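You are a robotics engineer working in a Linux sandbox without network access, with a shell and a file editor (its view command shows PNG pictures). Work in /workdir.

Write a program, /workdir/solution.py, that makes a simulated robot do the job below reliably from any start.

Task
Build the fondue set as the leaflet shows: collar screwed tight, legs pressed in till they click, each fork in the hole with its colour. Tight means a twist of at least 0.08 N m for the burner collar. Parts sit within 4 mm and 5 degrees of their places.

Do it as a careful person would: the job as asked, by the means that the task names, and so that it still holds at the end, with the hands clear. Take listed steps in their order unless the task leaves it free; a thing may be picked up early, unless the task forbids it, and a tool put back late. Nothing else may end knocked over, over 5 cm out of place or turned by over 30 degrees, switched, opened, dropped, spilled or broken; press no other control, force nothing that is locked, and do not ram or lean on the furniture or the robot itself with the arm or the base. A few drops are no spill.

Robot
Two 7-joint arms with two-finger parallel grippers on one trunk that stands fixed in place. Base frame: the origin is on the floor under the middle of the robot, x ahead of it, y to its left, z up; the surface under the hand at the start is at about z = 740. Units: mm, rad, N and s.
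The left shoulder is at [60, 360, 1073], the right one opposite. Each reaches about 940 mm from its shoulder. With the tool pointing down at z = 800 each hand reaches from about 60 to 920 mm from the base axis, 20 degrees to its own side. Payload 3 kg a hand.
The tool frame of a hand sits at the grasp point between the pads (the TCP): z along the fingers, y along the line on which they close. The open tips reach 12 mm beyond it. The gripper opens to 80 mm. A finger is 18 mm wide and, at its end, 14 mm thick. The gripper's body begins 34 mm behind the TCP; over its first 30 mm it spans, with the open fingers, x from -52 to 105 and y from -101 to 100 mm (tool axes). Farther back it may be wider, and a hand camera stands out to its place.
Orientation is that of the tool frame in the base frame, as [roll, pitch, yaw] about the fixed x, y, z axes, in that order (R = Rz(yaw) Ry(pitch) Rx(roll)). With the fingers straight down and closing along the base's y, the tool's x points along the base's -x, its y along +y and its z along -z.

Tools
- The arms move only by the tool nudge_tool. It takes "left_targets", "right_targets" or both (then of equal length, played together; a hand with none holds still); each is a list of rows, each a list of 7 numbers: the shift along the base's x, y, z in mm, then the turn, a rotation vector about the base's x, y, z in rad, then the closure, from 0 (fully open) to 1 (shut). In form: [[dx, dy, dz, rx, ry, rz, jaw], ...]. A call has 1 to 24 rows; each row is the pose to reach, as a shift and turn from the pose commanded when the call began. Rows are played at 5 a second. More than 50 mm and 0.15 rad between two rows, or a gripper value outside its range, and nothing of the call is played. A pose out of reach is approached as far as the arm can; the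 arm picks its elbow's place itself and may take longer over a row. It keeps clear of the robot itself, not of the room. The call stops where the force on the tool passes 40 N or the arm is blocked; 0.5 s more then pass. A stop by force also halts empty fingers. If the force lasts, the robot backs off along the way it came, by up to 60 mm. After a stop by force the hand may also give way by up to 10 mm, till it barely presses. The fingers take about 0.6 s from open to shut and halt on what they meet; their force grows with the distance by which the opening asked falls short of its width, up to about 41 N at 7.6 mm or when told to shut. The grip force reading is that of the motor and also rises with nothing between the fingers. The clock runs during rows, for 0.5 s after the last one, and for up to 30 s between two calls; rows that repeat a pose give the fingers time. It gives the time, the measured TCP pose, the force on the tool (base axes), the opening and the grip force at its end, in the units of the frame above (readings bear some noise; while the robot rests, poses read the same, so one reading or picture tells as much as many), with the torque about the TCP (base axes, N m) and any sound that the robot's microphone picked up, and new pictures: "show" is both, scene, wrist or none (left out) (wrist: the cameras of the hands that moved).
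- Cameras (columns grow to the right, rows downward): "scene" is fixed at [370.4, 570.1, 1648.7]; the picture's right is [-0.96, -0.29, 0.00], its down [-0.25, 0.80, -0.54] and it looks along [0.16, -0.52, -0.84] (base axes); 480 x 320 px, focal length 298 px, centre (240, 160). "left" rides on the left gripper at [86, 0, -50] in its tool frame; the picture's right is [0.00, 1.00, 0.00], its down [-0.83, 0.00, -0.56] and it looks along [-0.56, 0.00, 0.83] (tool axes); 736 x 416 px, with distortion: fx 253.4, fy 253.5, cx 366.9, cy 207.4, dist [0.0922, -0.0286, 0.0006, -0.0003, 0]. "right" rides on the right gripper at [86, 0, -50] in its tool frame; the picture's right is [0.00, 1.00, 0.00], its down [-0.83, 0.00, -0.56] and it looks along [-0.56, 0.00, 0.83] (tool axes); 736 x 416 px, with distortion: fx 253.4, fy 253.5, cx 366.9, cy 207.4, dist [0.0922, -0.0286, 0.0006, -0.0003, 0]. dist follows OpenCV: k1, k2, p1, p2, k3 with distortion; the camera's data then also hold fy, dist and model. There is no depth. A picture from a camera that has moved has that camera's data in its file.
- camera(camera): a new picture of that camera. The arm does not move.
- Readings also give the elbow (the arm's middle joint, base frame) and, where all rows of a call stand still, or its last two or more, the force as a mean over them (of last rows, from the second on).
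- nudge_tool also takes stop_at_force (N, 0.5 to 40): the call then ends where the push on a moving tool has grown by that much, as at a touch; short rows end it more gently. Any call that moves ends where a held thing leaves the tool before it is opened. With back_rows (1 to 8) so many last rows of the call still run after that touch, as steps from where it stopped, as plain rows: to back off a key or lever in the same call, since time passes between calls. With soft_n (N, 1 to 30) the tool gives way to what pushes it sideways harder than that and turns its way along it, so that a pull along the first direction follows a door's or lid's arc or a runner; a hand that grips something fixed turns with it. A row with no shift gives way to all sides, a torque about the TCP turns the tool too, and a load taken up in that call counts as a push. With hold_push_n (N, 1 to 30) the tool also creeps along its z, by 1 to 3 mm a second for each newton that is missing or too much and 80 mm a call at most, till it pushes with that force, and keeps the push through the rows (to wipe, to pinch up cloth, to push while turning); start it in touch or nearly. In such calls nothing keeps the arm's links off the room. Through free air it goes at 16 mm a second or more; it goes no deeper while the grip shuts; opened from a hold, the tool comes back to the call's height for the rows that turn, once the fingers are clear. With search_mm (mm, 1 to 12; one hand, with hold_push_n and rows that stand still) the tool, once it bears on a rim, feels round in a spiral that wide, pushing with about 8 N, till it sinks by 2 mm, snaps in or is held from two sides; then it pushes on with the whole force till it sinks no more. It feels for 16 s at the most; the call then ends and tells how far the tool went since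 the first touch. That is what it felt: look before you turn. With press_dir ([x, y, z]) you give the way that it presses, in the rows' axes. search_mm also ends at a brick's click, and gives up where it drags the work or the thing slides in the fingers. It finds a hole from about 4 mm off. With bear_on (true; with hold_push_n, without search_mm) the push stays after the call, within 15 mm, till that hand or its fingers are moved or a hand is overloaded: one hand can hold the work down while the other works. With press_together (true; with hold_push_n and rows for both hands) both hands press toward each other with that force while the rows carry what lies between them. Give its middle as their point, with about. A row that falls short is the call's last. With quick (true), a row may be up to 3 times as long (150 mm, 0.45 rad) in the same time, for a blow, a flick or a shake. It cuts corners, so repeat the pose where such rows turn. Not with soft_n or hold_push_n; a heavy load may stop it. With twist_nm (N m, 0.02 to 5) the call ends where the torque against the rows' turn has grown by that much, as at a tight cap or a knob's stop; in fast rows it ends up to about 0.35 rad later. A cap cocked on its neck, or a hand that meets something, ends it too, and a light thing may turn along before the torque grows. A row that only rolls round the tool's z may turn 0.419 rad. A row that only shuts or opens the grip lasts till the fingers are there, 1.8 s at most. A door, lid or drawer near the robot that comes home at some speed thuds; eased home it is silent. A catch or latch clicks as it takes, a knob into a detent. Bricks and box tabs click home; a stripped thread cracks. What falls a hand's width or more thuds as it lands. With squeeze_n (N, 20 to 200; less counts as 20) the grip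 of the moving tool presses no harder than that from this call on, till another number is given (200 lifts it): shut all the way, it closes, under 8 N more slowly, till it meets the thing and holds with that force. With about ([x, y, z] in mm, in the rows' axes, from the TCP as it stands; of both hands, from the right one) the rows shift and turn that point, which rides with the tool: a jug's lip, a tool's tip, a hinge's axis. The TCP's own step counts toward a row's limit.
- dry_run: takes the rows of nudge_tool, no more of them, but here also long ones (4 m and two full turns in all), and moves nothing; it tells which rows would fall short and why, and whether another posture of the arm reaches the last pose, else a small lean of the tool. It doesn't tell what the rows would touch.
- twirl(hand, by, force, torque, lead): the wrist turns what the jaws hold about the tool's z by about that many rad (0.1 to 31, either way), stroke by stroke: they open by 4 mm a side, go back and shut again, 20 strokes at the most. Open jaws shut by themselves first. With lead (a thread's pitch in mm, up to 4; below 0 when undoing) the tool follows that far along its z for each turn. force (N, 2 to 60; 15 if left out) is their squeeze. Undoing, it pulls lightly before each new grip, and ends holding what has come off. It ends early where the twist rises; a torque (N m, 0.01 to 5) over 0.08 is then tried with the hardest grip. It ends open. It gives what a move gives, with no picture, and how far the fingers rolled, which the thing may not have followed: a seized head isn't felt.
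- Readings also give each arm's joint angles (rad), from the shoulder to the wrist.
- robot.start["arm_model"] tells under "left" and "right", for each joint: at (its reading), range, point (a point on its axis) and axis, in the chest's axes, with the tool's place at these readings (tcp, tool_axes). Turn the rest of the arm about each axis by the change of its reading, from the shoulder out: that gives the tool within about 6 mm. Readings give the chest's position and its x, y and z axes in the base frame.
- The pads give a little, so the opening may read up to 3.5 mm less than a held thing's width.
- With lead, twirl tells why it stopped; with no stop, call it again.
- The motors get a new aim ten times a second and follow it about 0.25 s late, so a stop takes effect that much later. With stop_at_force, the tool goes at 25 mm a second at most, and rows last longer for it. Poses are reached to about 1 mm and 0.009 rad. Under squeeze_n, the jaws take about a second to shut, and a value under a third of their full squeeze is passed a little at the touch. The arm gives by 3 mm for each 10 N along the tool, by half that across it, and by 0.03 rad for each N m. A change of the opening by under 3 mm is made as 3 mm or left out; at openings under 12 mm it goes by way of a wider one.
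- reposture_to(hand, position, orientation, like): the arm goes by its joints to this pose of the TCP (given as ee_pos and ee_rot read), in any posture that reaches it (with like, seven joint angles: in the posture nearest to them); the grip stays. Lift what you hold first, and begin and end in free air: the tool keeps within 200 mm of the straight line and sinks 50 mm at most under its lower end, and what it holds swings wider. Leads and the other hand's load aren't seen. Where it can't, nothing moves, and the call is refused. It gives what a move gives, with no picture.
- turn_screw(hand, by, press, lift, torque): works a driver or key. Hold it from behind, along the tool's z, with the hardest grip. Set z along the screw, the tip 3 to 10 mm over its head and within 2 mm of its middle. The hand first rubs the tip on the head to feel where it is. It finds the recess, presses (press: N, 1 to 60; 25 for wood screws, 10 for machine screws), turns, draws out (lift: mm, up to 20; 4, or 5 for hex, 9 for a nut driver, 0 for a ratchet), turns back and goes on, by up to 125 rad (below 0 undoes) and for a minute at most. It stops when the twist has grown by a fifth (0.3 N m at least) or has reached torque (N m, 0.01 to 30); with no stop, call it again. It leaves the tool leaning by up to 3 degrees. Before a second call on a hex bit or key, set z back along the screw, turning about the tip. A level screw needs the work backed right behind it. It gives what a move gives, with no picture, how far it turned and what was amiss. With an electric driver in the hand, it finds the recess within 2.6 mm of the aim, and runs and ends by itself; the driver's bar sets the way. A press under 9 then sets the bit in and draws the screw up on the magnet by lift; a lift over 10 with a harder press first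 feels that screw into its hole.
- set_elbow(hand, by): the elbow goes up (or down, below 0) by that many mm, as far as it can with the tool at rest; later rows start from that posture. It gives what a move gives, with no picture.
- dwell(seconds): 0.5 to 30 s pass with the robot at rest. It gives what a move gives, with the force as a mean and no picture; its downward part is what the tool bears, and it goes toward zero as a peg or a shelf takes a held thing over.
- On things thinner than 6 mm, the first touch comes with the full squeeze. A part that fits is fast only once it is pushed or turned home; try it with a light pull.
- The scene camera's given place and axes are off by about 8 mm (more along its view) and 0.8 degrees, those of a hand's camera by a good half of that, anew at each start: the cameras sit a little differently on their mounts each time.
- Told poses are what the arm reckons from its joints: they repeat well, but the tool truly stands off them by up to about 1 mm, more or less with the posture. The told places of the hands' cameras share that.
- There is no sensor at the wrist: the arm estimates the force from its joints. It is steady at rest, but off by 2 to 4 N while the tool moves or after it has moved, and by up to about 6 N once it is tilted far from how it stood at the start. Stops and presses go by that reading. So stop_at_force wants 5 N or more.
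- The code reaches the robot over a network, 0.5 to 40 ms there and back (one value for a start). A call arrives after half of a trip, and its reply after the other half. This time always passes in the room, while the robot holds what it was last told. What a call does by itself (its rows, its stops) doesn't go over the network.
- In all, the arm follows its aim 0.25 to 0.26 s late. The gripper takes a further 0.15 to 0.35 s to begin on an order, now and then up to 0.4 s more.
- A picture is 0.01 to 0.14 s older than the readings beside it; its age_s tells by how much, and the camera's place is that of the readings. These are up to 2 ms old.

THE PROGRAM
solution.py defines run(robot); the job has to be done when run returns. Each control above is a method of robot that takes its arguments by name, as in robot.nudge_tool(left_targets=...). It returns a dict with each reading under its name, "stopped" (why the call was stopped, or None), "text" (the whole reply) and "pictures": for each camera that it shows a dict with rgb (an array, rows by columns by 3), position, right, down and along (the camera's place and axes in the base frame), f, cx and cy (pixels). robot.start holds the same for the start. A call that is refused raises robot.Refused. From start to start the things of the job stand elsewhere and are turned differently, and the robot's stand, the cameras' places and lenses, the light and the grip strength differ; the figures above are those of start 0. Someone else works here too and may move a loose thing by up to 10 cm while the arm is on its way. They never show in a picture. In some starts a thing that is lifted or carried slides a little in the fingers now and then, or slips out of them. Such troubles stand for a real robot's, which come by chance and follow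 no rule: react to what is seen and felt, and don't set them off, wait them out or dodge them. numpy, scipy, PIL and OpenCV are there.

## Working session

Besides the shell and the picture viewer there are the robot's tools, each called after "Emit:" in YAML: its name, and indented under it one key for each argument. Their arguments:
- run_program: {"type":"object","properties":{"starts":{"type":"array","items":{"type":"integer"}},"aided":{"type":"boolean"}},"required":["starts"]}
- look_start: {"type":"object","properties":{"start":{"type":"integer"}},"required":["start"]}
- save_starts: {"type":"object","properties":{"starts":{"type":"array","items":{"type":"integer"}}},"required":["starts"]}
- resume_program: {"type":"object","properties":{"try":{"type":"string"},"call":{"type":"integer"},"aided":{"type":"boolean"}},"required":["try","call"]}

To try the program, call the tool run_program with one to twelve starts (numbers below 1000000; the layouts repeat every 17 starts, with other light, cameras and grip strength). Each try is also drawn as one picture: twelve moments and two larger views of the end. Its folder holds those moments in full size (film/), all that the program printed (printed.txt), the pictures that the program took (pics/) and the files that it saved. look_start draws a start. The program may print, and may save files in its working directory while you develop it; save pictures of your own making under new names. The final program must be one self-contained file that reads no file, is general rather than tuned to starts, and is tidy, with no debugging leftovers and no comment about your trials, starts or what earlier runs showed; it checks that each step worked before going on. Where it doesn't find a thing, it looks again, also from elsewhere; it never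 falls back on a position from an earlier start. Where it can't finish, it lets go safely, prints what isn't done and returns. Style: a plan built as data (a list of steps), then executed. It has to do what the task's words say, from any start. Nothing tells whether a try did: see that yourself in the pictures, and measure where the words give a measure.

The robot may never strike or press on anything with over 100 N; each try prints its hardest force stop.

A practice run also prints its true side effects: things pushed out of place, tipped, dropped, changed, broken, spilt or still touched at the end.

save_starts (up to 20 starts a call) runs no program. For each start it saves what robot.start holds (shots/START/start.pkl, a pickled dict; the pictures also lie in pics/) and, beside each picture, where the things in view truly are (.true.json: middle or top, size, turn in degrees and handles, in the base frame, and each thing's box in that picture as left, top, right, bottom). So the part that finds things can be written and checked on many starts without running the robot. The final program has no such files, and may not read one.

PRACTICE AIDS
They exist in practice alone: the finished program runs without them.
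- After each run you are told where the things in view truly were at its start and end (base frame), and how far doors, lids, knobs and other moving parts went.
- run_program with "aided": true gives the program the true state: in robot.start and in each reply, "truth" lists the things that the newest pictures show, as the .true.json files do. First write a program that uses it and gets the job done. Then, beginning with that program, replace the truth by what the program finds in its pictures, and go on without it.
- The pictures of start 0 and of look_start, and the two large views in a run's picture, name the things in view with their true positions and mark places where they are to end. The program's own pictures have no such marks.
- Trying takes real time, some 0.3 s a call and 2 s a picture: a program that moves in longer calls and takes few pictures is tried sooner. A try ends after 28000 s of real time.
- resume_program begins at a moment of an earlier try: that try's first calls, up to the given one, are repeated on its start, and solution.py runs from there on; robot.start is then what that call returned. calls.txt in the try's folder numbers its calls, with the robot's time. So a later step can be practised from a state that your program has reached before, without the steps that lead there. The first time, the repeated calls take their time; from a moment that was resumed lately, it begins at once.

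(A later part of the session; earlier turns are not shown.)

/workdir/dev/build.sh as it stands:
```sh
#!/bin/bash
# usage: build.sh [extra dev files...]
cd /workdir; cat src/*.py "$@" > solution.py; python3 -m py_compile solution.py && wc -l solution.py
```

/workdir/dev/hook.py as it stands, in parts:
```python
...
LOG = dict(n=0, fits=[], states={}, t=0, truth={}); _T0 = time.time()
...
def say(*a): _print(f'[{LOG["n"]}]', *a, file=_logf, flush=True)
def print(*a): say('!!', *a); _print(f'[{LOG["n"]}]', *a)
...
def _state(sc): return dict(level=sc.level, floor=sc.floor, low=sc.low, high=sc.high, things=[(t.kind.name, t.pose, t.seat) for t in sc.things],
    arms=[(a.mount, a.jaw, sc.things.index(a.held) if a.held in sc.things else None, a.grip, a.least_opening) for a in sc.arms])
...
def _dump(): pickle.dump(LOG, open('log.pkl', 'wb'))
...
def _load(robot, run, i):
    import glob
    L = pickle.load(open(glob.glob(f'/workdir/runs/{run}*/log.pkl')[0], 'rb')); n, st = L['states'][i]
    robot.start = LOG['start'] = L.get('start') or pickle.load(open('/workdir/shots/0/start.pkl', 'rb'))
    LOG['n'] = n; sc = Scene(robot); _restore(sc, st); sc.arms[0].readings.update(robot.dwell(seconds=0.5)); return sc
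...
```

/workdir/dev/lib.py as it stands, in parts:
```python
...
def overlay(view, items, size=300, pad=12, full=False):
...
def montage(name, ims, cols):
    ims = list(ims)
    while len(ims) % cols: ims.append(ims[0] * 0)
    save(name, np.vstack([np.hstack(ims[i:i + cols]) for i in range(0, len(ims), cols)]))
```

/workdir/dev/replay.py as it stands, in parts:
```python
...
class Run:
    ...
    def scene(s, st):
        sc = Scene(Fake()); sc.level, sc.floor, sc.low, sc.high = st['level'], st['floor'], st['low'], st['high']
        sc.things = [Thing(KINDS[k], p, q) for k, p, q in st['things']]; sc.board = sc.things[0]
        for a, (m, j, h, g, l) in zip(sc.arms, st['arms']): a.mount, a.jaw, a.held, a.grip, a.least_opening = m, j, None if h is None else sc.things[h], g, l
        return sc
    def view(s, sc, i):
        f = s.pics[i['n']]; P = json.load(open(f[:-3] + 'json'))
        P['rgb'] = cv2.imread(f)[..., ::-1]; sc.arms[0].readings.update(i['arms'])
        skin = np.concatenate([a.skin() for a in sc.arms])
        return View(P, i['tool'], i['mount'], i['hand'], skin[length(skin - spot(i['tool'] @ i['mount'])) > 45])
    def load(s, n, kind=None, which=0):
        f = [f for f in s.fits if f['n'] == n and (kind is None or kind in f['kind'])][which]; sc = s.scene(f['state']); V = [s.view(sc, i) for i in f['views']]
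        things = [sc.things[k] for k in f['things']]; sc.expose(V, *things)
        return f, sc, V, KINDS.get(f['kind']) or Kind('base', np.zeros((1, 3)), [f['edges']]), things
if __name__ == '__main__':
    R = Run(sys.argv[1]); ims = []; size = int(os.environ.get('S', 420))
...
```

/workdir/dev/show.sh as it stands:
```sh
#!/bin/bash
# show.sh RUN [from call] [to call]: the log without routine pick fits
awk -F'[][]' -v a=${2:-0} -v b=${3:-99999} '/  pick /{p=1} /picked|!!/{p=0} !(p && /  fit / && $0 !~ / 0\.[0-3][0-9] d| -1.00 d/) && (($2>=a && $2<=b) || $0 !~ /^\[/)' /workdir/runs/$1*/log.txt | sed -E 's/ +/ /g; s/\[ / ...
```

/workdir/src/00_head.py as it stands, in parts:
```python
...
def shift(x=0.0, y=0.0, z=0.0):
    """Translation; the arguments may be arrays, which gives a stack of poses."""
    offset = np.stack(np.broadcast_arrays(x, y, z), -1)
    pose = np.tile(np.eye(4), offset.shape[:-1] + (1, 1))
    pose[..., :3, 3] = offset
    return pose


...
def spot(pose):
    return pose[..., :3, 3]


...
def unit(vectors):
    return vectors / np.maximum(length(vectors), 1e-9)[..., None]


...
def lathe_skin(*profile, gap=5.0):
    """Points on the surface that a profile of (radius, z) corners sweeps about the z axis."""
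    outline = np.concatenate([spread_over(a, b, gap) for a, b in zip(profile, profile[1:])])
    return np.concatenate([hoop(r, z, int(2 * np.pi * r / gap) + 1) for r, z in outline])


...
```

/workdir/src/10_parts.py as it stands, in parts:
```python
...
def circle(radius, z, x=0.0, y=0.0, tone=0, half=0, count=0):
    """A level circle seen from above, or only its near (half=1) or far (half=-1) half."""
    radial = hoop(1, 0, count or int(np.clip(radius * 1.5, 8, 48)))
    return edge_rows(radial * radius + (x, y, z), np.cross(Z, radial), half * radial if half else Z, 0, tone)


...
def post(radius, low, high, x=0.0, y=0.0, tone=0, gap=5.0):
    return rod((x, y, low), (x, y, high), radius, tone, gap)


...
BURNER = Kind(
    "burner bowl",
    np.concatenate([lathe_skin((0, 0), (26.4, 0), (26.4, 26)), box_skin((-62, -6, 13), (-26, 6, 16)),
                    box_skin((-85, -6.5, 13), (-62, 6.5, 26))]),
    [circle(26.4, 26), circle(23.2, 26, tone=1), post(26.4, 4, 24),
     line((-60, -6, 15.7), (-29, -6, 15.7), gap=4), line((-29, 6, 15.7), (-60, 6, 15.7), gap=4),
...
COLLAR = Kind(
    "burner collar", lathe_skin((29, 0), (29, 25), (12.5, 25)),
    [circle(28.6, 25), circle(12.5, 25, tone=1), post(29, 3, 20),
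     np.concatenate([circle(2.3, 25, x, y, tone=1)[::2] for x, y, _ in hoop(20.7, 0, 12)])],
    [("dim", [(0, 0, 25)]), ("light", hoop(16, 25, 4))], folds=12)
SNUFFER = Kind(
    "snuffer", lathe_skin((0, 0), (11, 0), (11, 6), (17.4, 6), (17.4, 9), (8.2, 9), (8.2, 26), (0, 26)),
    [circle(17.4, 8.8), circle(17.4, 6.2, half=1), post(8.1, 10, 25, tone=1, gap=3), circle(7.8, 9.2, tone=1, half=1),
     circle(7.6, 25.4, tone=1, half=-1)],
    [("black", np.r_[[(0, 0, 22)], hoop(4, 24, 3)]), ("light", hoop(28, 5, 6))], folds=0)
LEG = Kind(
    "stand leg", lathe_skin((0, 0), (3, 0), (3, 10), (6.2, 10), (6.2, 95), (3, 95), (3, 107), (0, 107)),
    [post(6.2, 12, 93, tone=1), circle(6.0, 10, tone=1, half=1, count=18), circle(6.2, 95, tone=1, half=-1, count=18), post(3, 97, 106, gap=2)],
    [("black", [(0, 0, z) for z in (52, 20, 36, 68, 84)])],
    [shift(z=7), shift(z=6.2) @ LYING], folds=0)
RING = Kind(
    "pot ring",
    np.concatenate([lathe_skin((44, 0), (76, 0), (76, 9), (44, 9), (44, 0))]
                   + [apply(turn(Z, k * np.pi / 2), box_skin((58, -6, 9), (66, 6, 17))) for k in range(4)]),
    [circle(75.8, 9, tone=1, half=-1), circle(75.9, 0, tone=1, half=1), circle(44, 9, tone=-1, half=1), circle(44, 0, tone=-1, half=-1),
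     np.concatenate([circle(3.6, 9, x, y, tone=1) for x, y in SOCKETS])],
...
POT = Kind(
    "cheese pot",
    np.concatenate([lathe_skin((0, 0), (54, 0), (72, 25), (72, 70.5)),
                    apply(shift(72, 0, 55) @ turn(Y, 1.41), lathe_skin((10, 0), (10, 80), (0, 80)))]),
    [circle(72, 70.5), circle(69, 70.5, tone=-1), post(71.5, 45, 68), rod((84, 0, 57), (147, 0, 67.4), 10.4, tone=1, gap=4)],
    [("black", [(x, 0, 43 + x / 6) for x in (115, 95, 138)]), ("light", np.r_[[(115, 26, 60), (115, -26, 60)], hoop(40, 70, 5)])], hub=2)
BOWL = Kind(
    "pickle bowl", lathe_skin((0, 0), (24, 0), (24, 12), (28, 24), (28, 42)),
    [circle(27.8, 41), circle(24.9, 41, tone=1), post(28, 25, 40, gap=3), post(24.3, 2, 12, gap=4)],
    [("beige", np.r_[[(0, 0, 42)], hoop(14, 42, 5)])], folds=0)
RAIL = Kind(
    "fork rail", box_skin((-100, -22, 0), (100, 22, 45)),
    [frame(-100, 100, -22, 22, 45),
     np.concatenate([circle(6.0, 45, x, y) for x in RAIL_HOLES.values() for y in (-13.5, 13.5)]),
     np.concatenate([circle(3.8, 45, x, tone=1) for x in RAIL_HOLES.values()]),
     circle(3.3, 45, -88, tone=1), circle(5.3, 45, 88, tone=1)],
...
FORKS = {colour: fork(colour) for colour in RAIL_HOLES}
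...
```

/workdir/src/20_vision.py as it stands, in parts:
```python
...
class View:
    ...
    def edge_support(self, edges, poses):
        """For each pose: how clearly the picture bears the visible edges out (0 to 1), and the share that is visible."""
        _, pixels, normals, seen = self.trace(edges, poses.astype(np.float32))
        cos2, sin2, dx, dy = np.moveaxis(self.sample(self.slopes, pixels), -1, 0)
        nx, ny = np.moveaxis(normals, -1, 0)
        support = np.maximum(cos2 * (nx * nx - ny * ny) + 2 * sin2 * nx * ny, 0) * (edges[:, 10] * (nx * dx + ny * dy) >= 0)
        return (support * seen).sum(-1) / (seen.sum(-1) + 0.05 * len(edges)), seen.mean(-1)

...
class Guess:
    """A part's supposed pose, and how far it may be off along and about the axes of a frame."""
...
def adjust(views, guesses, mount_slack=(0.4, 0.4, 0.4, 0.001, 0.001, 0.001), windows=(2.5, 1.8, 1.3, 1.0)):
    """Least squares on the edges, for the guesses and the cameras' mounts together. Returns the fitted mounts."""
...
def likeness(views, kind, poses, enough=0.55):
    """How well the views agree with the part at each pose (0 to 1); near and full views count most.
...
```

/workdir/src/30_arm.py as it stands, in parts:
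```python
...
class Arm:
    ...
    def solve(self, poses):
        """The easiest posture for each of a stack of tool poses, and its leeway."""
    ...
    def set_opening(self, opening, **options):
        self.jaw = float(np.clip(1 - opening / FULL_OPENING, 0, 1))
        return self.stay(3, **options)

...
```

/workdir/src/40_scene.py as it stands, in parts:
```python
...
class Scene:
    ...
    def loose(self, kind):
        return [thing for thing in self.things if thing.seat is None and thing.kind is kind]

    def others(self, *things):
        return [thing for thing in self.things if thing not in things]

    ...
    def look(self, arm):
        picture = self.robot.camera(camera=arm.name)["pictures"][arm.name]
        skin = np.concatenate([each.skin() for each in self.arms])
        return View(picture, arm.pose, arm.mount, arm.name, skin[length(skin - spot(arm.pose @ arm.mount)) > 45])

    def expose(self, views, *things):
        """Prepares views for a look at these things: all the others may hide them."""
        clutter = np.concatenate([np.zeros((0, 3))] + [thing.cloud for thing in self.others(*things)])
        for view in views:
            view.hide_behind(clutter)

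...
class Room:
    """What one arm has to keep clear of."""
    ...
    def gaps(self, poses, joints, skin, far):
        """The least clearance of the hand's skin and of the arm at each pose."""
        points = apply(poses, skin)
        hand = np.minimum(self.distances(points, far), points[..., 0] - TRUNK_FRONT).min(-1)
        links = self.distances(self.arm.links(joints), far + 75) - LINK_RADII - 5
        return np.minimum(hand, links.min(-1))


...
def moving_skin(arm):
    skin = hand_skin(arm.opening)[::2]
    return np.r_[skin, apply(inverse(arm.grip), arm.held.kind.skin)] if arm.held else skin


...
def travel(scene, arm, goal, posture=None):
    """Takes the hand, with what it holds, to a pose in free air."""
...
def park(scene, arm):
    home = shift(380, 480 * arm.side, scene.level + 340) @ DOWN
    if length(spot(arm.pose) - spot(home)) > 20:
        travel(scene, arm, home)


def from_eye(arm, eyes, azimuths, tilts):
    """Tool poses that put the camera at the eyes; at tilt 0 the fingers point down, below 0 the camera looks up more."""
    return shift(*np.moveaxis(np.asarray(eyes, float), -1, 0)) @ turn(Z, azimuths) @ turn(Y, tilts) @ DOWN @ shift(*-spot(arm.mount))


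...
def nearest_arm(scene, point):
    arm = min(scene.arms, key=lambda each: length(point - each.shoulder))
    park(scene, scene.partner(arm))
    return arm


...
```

View /workdir/tmp/a.png

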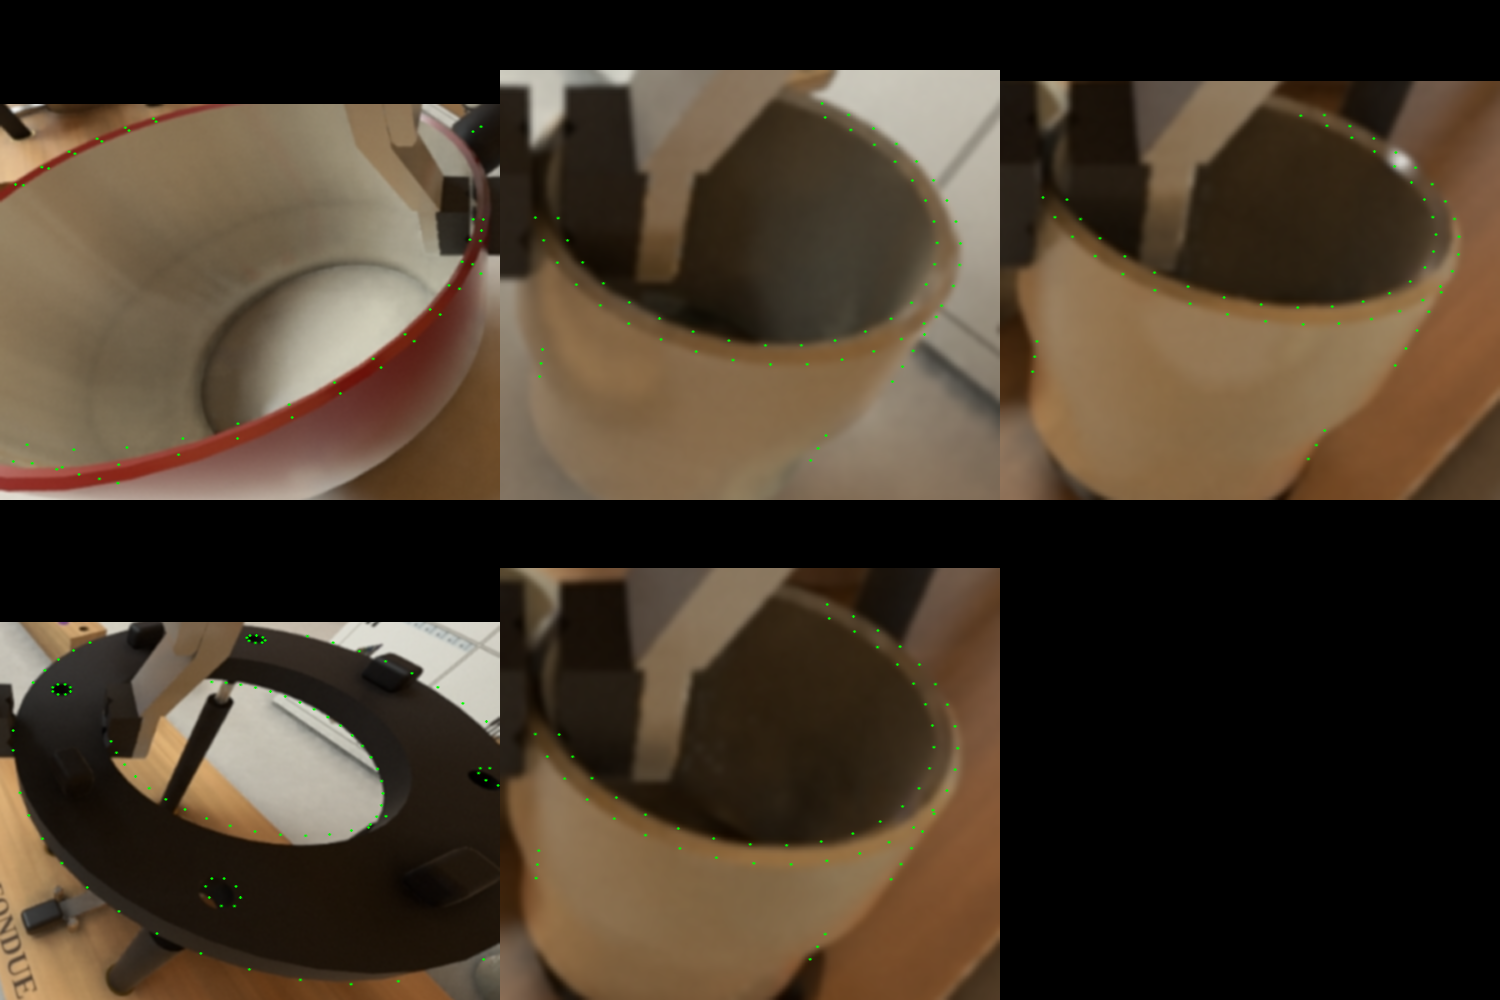

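```bash
cd /workdir && cat > dev/x3.py <<'E'
def dev_run(robot):
    sc = _load(robot, '009', 0); LOG['close'] = []
    for kind, k in ((RING, 0), (POT, 0), (BOWL, 1), (COLLAR, 0), (BURNER, 0), (SNUFFER, 0), (LEG, 0), (FORKS['green'], 0), (RAIL, 0)):
        th = sc.loose(kind)[k]; point = th.centre if kind is not POT else spot(th.pose) + (0, 0, 40)
        arm = nearest_arm(sc, point); V = []
        if arm.jaw: arm.set_opening(80)
        room = Room(sc, arm, sc.others()); base = np.arctan2(*(point - arm.shoulder)[1::-1])
        d0 = 75 + 0.9 * min(kind.radius, 80)
        for az, slope in ((-2.2, 0.6), (-1.4, 0.95), (-0.7, 0.45), (0, 0.8), (0.7, 0.5), (1.4, 1.0), (2.2, 0.6)):
            for d, tilt in product((d0, d0 + 25, d0 + 55), (0.2, 0, -0.25, -0.5)):
                a = base + az; s = np.array([np.cos(slope) * np.cos(a), np.cos(slope) * np.sin(a), -np.sin(slope)])
                tool = from_eye(arm, point - d * s, a, tilt); x, y, dep = s @ (tool @ arm.mount)[:3, :3]
                q, lee = arm.solve(tool[None])
                if -0.35 < y / dep < 0.25 and lee[0] > 0.15 and room.gaps(tool[None], q, moving_skin(arm), 15)[0] >= 15:
                    try: travel(sc, arm, tool, q[0]); V.append(sc.look(arm).info); break
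                    except Trouble as e: say('no', e)
        LOG['close'].append(dict(kind=kind.name, index=sc.things.index(th), views=V, state=_state(sc))); say(kind.name, len(V)); _dump()
    for a in sc.arms: park(sc, a)
E
dev/build.sh dev/hook.py dev/x3.py; python3 -c "
import pickle,glob
print('resume at', pickle.load(open(glob.glob('runs/009*/log.pkl')[0],'rb'))['states'][0][0])"
```

```text
1604 solution.py
resume at 64
```

Emit:
resume_program:
  try: "009_start0"
  call: 64
  aided: true

```text
start 0: the program ran to its end; ended at 540 s after 166 calls; force stops 0; side effects: none; picture: runs/019_start0/film.png
truly, at the start (base frame, mm): fondue board middle [667.0, -30.0, 761.0], turned -89.0 degrees; burner bowl middle [495.0, -261.0, 753.0], turned -99.0 degrees; fuel cup middle [461.0, -187.0, 756.0], turned -175.0 degrees; snuffer middle [471.0, -9.0, 753.0], turned -75.0 degrees; pot ring middle [518.0, -458.0, 748.0], turned -22.0 degrees; cheese pot middle [766.0, -388.0, 778.0], turned 90.0 degrees; fork rail middle [745.0, 340.0, 762.0], turned -177.0 degrees; red dipping fork middle [531.0, 318.0, 760.0], turned -95.0 degrees; yellow dipping fork middle [540.0, 420.0, 760.0], turned -95.0 degrees; green dipping fork middle [526.0, 250.0, 760.0], turned -95.0 degrees; blue dipping fork middle [537.0, 386.0, 760.0], turned -95.0 degrees; white dipping fork middle [529.0, 284.0, 760.0], turned -95.0 degrees; purple dipping fork middle [534.0, 352.0, 760.0], turned -95.0 degrees; pickle bowl middle [826.0, 214.0, 761.0], turned -136.0 degrees; pickle bowl middle [846.0, 87.0, 761.0], turned 131.0 degrees; pickle bowl middle [839.0, -168.0, 761.0], turned -43.0 degrees
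truly, at the end (base frame, mm): fondue board middle [667.0, -30.0, 761.0], turned -89.0 degrees; burner bowl middle [495.0, -261.0, 753.0], turned -99.0 degrees; fuel cup middle [461.0, -187.0, 756.0], turned -175.0 degrees; snuffer middle [471.0, -9.0, 753.0], turned -75.0 degrees; pot ring middle [518.0, -458.0, 748.0], turned -22.0 degrees; cheese pot middle [766.0, -388.0, 778.0], turned 90.0 degrees; fork rail middle [745.0, 340.0, 762.0], turned -177.0 degrees; red dipping fork middle [531.0, 318.0, 760.0], turned -95.0 degrees; yellow dipping fork middle [540.0, 420.0, 760.0], turned -95.0 degrees; green dipping fork middle [526.0, 250.0, 760.0], turned -95.0 degrees; blue dipping fork middle [537.0, 386.0, 760.0], turned -95.0 degrees; white dipping fork middle [529.0, 284.0, 760.0], turned -95.0 degrees; purple dipping fork middle [534.0, 352.0, 760.0], turned -95.0 degrees; pickle bowl middle [826.0, 214.0, 761.0], turned -136.0 degrees; pickle bowl middle [846.0, 87.0, 761.0], turned 131.0 degrees; pickle bowl middle [839.0, -168.0, 761.0], turned -43.0 degrees
```

```bash
cd /workdir && dev/show.sh 019 | tail -20; cat > dev/t16.py <<'E'
from replay import *
R = Run('019')
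def close(name):
    c = [c for c in R.log['close'] if name in c['kind']][0]; sc = R.scene(c['state']); th = sc.things[c['index']]
    V = [R.view(sc, i) for i in c['views']]; sc.expose(V, th)
    g = Guess(th.kind, th.pose, (2, 2, 0.01, 0.0005, 0.0005, 0.03)); adjust(V, [g], windows=(4, 3, 2, 1.5, 1))
    return sc, V, th.kind, g.best
def rz_map(V, pose, rs, zs):
    """mean edge support of circles, near half and far half"""
    out = np.zeros((2, len(zs), len(rs)))
    for h, half in enumerate((1, -1)):
        for i, r in enumerate(rs):
            e = circle(r, 0, half=half, count=72); tot = 0; w = 0
            for v in V:
                s, share = v.edge_support(e, pose @ shift(z=zs)); tot = tot + s * share; w = w + share
            out[h, :, i] = tot / (w + 1e-6)
    return out
if __name__ == '__main__':
    ims = []
    for name in sys.argv[1:]:
        sc, V, kind, pose = close(name); print(name, len(V), likeness(V, kind, pose), [round(float(likeness([v], kind, pose)), 2) for v in V])
        ims += [overlay(v, [(kind, pose)], int(os.environ.get('S', 400)), pad=15) for v in V][:int(os.environ.get('N', 4))]
    montage('a', ims, 4)
E
cd dev; python3 t16.py ring pot pickle
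```

```text
[65] dwell r {'seconds': 0.5} [380.4 -479.7 1080. ] F [1.1 -0.8 -0.7] op 79.9 | 
[95] pot ring 6
[116] cheese pot 6
[133] pickle bowl 5
[158] burner collar 6
[185] burner bowl 6
[206] snuffer 5
[209] stand leg 0
[219] green fork 3
[227] fork rail 2
[230] END t=540 real=400
ring 6 0.6701457576508064 [0.6, 0.59, 0.66, 0.7, 0.66, 0.65]
pot 6 0.6701457576508064 [0.6, 0.59, 0.66, 0.7, 0.66, 0.65]
pickle 5 0.5737036242842686 [0.59, 0.49, 0.63, 0.55, 0.58]
```

View /workdir/tmp/a.png

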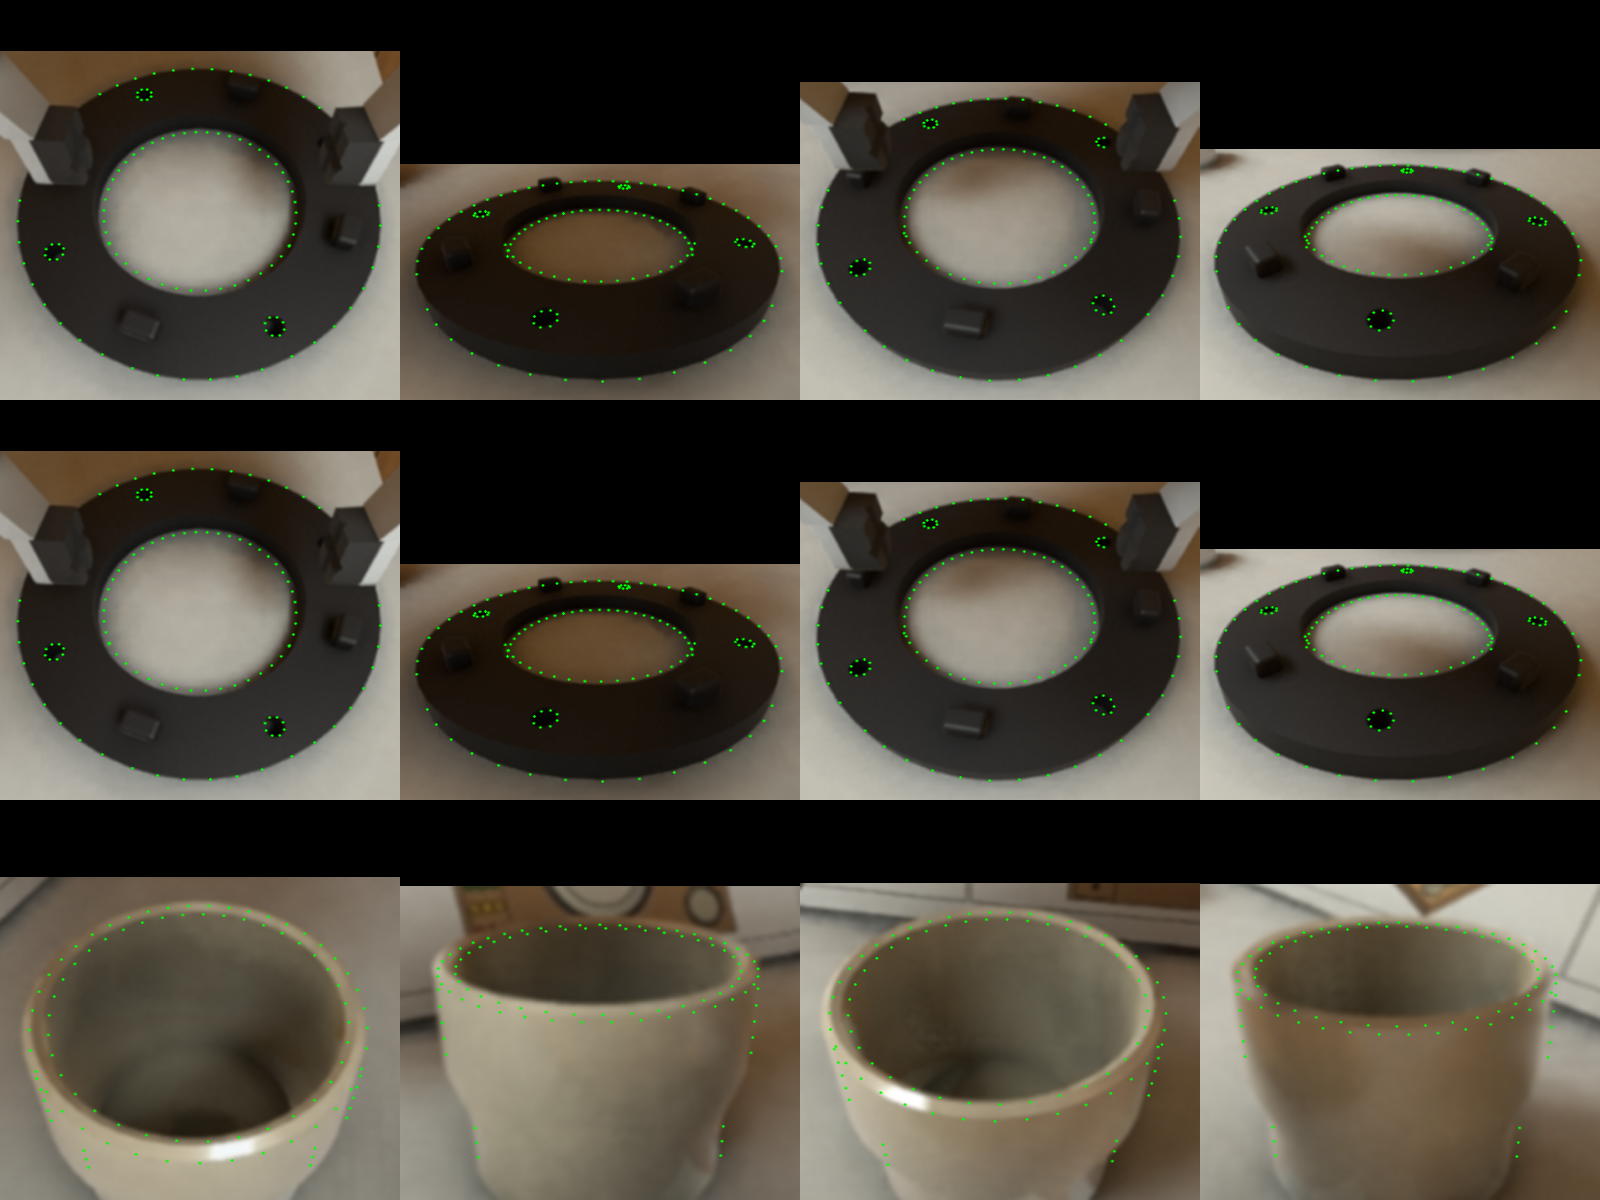

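```bash
cd /workdir/dev && cat > t17.py <<'E'
from t16 import *
from scipy.ndimage import maximum_filter
for name, rmax, zmax in (('pot ring', 80, 12), ('cheese', 78, 76), ('pickle', 32, 46), ('collar', 32, 28), ('burner bowl', 30, 29), ('snuffer', 20, 29)):
    sc, V, kind, pose = close(name)
    rs, zs = np.arange(3, rmax, 0.25), np.arange(-1, zmax, 0.25)
    if name == 'cheese': rs = np.arange(45, rmax, 0.25)
    M = rz_map(V, pose, rs, zs)
    print(name, spot(pose), [round(float(likeness([v], kind, pose)), 2) for v in V])
    for h, m in zip(('near', 'far'), M):
        pk = np.argwhere((m == maximum_filter(m, 7)) & (m > 0.35)); pk = sorted(pk, key=lambda p: -m[tuple(p)])[:7]
        print('  ', h, [(float(rs[j]), float(zs[i]), round(float(m[i, j]), 2)) for i, j in pk])
E
python3 t17.py; N=4 python3 t16.py cheese collar snuffer
```

```text
pot ring [ 517.43 -457.43  739.57] [0.6, 0.59, 0.66, 0.7, 0.66, 0.65]
   near [(45.5, 8.5, 0.76), (75.5, 0.0, 0.71), (75.75, 9.25, 0.47)]
   far [(75.75, 9.0, 0.86), (44.75, 1.25, 0.82), (45.5, 9.5, 0.52), (37.0, 11.25, 0.43)]
cheese [ 726.76 -387.06  740.  ] [0.76, 0.4, 0.59, 0.26, 0.69, 0.43]
   near [(68.5, 71.25, 0.76), (69.75, 29.25, 0.64), (72.25, 73.0, 0.59), (70.25, 70.0, 0.51), (65.75, 22.5, 0.45), (64.75, 21.5, 0.45), (52.0, -1.0, 0.41)]
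   far [(68.5, 71.5, 0.83), (71.75, 71.0, 0.81), (50.25, 11.0, 0.44), (51.25, 9.75, 0.44), (52.25, 0.5, 0.36), (51.75, 1.75, 0.36)]
pickle [ 839.23 -167.19  739.75] [0.59, 0.49, 0.63, 0.55, 0.58]
   near [(25.5, 42.5, 0.77), (23.5, 0.0, 0.56)]
   far [(24.75, 42.0, 0.78)]
collar [ 473.57 -107.98  739.72] [0.56, 0.61, 0.65, 0.56, 0.56, 0.66]
   near [(12.75, 24.75, 0.76), (29.5, 25.25, 0.51)]
   far [(29.25, 25.0, 0.73), (12.75, 25.0, 0.73), (12.5, 18.25, 0.46)]
burner bowl [ 523.42 -265.97  739.62] [0.56, 0.71, 0.73, 0.56, 0.72, 0.53]
   near [(23.5, 26.0, 0.71), (26.25, 26.25, 0.68), (26.25, 2.0, 0.38)]
   far [(23.25, 26.0, 0.85), (26.0, 25.5, 0.78)]
snuffer [470.86  -9.15 739.55] [0.65, 0.56, 0.59, 0.49, 0.73]
   near [(16.5, 5.5, 0.68), (17.5, 8.75, 0.65), (7.25, 9.0, 0.55), (15.0, -1.0, 0.49), (18.25, 0.25, 0.45), (8.75, -0.75, 0.38)]
   far [(7.75, 25.5, 0.73), (17.25, 9.25, 0.46), (13.5, 17.75, 0.36)]
cheese 6 0.5115730177155338 [0.76, 0.4, 0.59, 0.26, 0.69, 0.43]
collar 6 0.6023295920029343 [0.56, 0.61, 0.65, 0.56, 0.56, 0.66]
snuffer 5 0.6042068753091625 [0.65, 0.56, 0.59, 0.49, 0.73]
```

View /workdir/tmp/a.png

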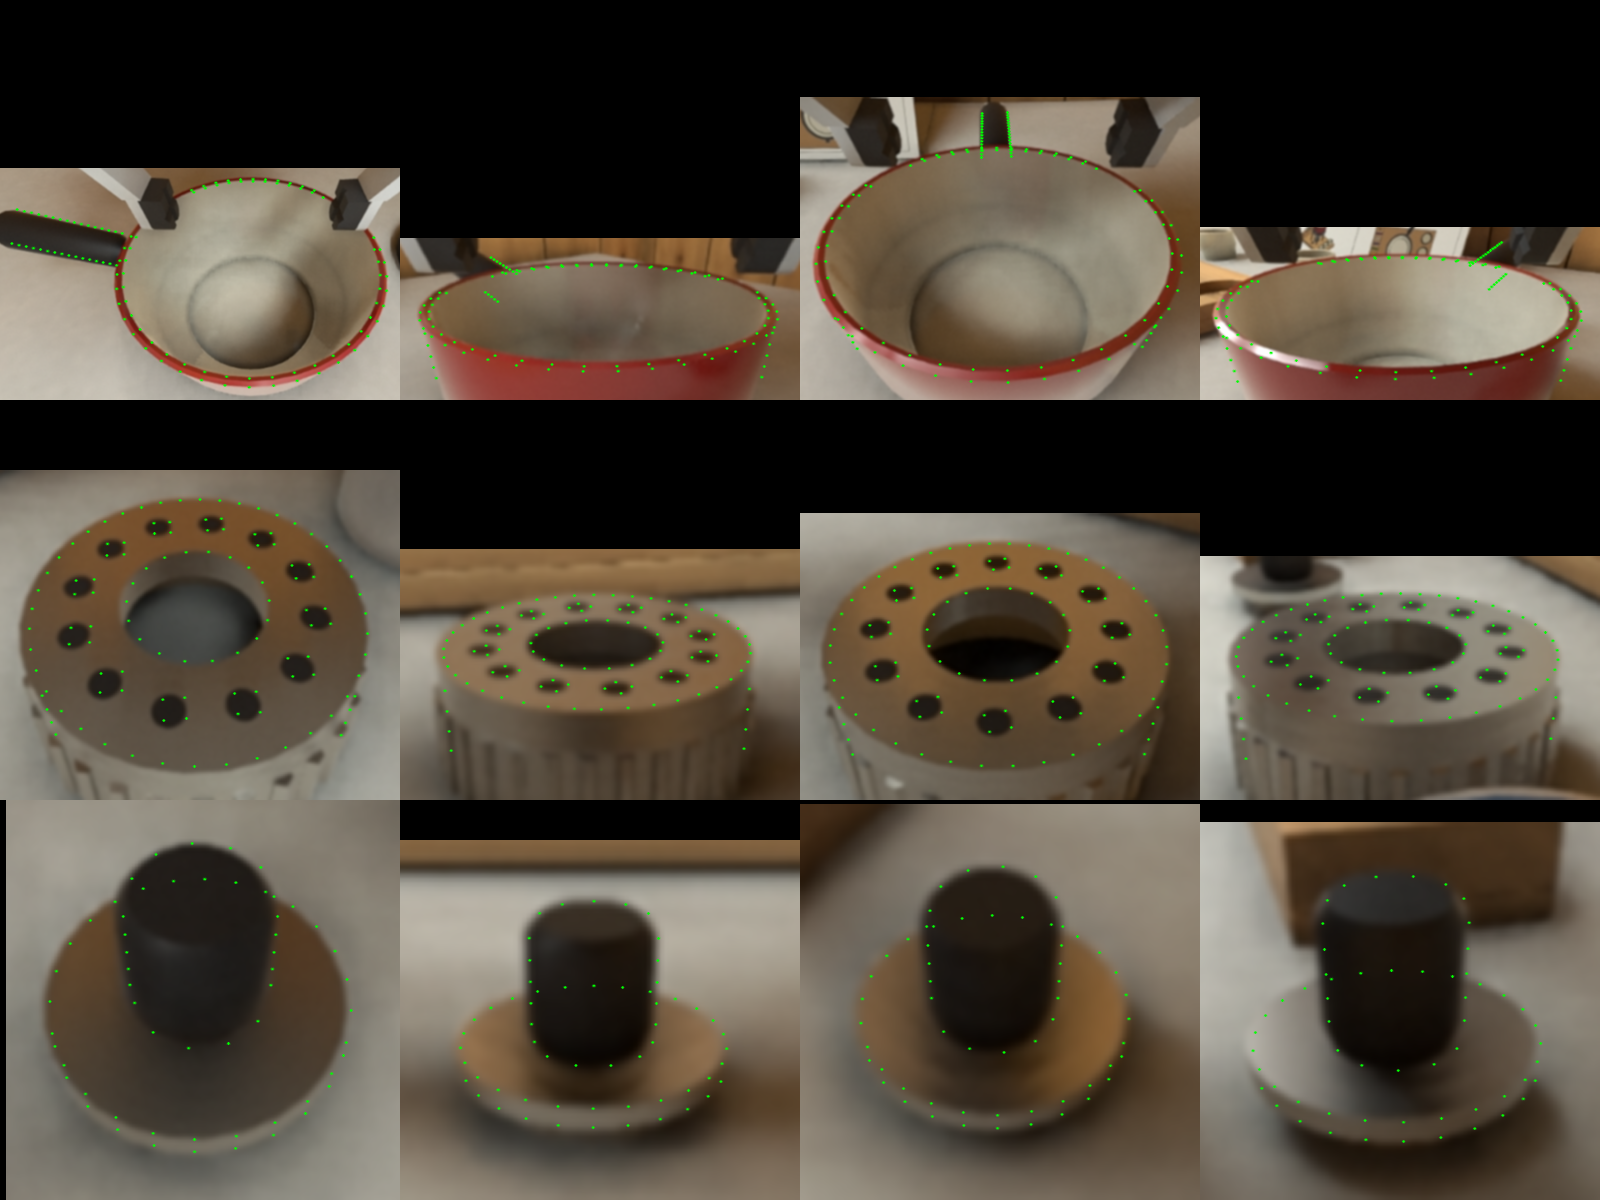

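```bash
cd /workdir && python3 - <<'E'
p='src/10_parts.py'; s=open(p).read()
s=s.replace('''    [circle(75.8, 9, tone=1, half=-1), circle(75.9, 0, tone=1, half=1), circle(44, 9, tone=-1, half=1), circle(44, 0, tone=-1, half=-1),''',
'''    [circle(75.7, 9, tone=1, half=-1), circle(75.6, 0, tone=1, half=1), circle(45.4, 8.7, tone=-1, half=1), circle(45, 0.8, tone=-1, half=-1),''')
s=s.replace('''lathe_skin((44, 0), (76, 0), (76, 9), (44, 9), (44, 0))''','''lathe_skin((45, 0), (76, 0), (76, 9), (45, 9), (45, 0))''')
s=s.replace('''    [circle(72, 70.5), circle(69, 70.5, tone=-1), post(71.5, 45, 68), rod''','''    [circle(71.8, 71, half=-1), circle(68.5, 71.3, tone=-1), rod''')
s=s.replace('''[circle(28.6, 25), circle(12.5, 25, tone=1), post(29, 3, 20),''','''[circle(29.3, 25), circle(12.75, 25, tone=1), post(29.5, 3, 22),''')
s=s.replace('''[circle(27.8, 41), circle(24.9, 41, tone=1), post(28, 25, 40, gap=3), post(24.3, 2, 12, gap=4)]''','''[circle(27.5, 42, half=-1), circle(25.2, 42.3, tone=1), post(27.6, 25, 40, gap=3), post(24, 2, 12, gap=4)]''')
open(p,'w').write(s)
E
cd dev; cat > t17.py <<'E'
from t16 import *
from scipy.ndimage import maximum_filter
for name, rmin, rmax, zmax in (('pot ring', 40, 80, 12), ('cheese', 45, 78, 76), ('pickle', 18, 32, 46), ('collar', 8, 32, 28), ('burner bowl', 18, 30, 29), ('snuffer', 3, 20, 29)):
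    sc, V, kind, pose = close(name); ch = []
    for v in V:
        g = Guess(kind, pose, (.5, .5, .3, 1e-4, 1e-4, 1e-4)); adjust([v], [g], mount_slack=(1e-3,) * 3 + (1e-5,) * 3, windows=(3, 2, 1.5, 1)); ch.append(g.change[:3])
    ch = np.array(ch); print(name, 'offsets', ch.round(1).tolist())
    for v, c in zip(V, ch): v.tool = shift(*-(c - ch.mean(0) * (0, 0, 1))) @ v.tool
    rs, zs = np.arange(rmin, rmax, 0.2), np.arange(-1, zmax, 0.2)
    M = rz_map(V, pose, rs, zs)
    print('  ', [round(float(likeness([v], kind, pose)), 2) for v in V])
    for h, m in zip(('near', 'far'), M):
        pk = np.argwhere((m == maximum_filter(m, 9)) & (m > 0.4)); pk = sorted(pk, key=lambda p: -m[tuple(p)])[:6]
        print('  ', h, [(round(rs[j], 1).item(), round(zs[i], 1).item(), round(float(m[i, j]), 2)) for i, j in pk])
    low = [v for v in V if unit(spot(v.camera) - spot(pose))[2] < 0.75]; prof = []
    for z in np.arange(2, zmax - 4, zmax / 12).round():
        sup = [np.mean([v.edge_support(post(r, z - 1.5, z + 1.5, gap=1), pose)[0] for v in low]) for r in rs]; k = np.argmax(sup); prof.append((int(z), round(rs[k], 1).item(), round(float(sup[k]), 2)))
    if 'ring' not in name: print('   side', prof)
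E
python3 t17.py
```

```text
pot ring offsets [[0.0, 0.3, 0.3], [0.4, 0.2, 0.0], [-0.2, 0.4, 0.2], [-0.4, 0.3, 0.2], [-0.2, -0.1, 0.3], [-0.4, -0.3, 0.2]]
   [0.61, 0.66, 0.7, 0.73, 0.75, 0.73]
   near [(45.4, 8.4, 0.76), (75.6, 0.4, 0.72), (75.6, 9.2, 0.48)]
   far [(75.8, 9.2, 0.86), (44.8, 1.2, 0.81), (45.6, 9.4, 0.53)]
cheese offsets [[0.3, 0.3, 0.5], [0.1, 0.4, -0.1], [-0.1, 0.6, 0.3], [-0.3, 0.4, 0.2], [-0.4, -0.2, 0.2], [-0.6, -0.3, 0.1]]
   [0.75, 0.47, 0.63, 0.3, 0.75, 0.61]
   near [(68.6, 71.6, 0.77), (69.8, 29.6, 0.67), (72.2, 73.2, 0.62), (71.8, 71.6, 0.61), (66.4, 23.8, 0.45), (65.2, 21.6, 0.44)]
   far [(68.6, 71.4, 0.84), (71.8, 70.8, 0.82), (50.8, 10.0, 0.45)]
   side [(2, 65.8, 0.23), (8, 61.2, 0.28), (15, 64.6, 0.43), (21, 69.0, 0.54), (27, 69.8, 0.65), (34, 67.8, 0.5), (40, 68.6, 0.52), (46, 69.2, 0.48), (53, 69.8, 0.59), (59, 70.8, 0.7), (65, 71.0, 0.61), (72, 71.8, 0.77)]
pickle offsets [[0.3, -0.0, -0.1], [0.1, 0.4, -0.0], [-0.2, 0.3, -0.2], [-0.2, 0.2, -0.2], [-0.1, -0.1, -0.2]]
   [0.64, 0.66, 0.71, 0.71, 0.62]
   near [(25.0, 42.0, 0.77), (26.0, 42.8, 0.76), (23.8, 0.8, 0.59)]
   far [(24.6, 42.0, 0.81), (27.8, 41.2, 0.7)]
   side [(2, 23.6, 0.64), (6, 23.6, 0.7), (10, 24.0, 0.64), (14, 24.6, 0.56), (17, 25.6, 0.58), (21, 27.0, 0.67), (25, 27.6, 0.81), (29, 27.2, 0.73), (33, 27.0, 0.68), (37, 27.8, 0.61), (40, 27.6, 0.67)]
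collar offsets [[0.5, 0.6, 0.0], [-0.1, 0.5, -0.0], [-0.3, 0.3, 0.2], [-0.6, -0.0, 0.0], [-0.5, -0.4, 0.2], [-0.2, -0.6, 0.2]]
   [0.73, 0.65, 0.71, 0.62, 0.67, 0.77]
   near [(12.8, 25.0, 0.77), (29.2, 24.8, 0.54)]
   far [(29.4, 24.8, 0.77), (12.8, 25.2, 0.76), (12.4, 18.2, 0.48)]
   side [(2, 29.4, 0.54), (4, 29.8, 0.57), (7, 29.6, 0.58), (9, 29.8, 0.6), (11, 29.8, 0.65), (14, 30.6, 0.73), (16, 30.8, 0.73), (18, 30.6, 0.5), (21, 29.4, 0.58), (23, 29.4, 0.78)]
burner bowl offsets [[0.3, 0.3, 0.1], [0.2, 0.3, -0.0], [-0.0, 0.4, -0.0], [-0.2, 0.5, -0.0], [-0.6, -0.0, 0.0], [-0.4, -0.3, -0.2]]
   [0.59, 0.72, 0.78, 0.56, 0.73, 0.54]
   near [(23.4, 26.0, 0.72), (26.2, 26.2, 0.7)]
   far [(23.4, 26.0, 0.85), (26.4, 25.4, 0.78)]
   side [(2, 26.2, 0.52), (4, 26.4, 0.52), (7, 26.6, 0.44), (9, 26.2, 0.39), (12, 26.2, 0.36), (14, 26.2, 0.5), (16, 26.2, 0.65), (19, 26.2, 0.66), (21, 25.6, 0.71), (24, 26.2, 0.73)]
snuffer offsets [[0.4, 0.4, 0.0], [-0.1, 0.4, -0.0], [-0.4, 0.3, -0.0], [-0.5, 0.2, 0.1], [-0.3, -0.2, 0.0]]
   [0.71, 0.57, 0.6, 0.51, 0.73]
   near [(16.6, 5.6, 0.69), (17.4, 8.8, 0.66), (7.0, 8.8, 0.58), (15.0, -0.6, 0.5), (18.0, -0.0, 0.45)]
   far [(7.8, 25.4, 0.76), (17.4, 9.2, 0.48)]
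   side [(2, 7.8, 0.44), (4, 8.2, 0.58), (7, 8.0, 0.64), (9, 8.0, 0.78), (12, 8.2, 0.89), (14, 7.8, 0.89), (16, 7.8, 0.88), (19, 8.0, 0.91), (21, 7.6, 0.83), (24, 8.8, 0.52)]
```

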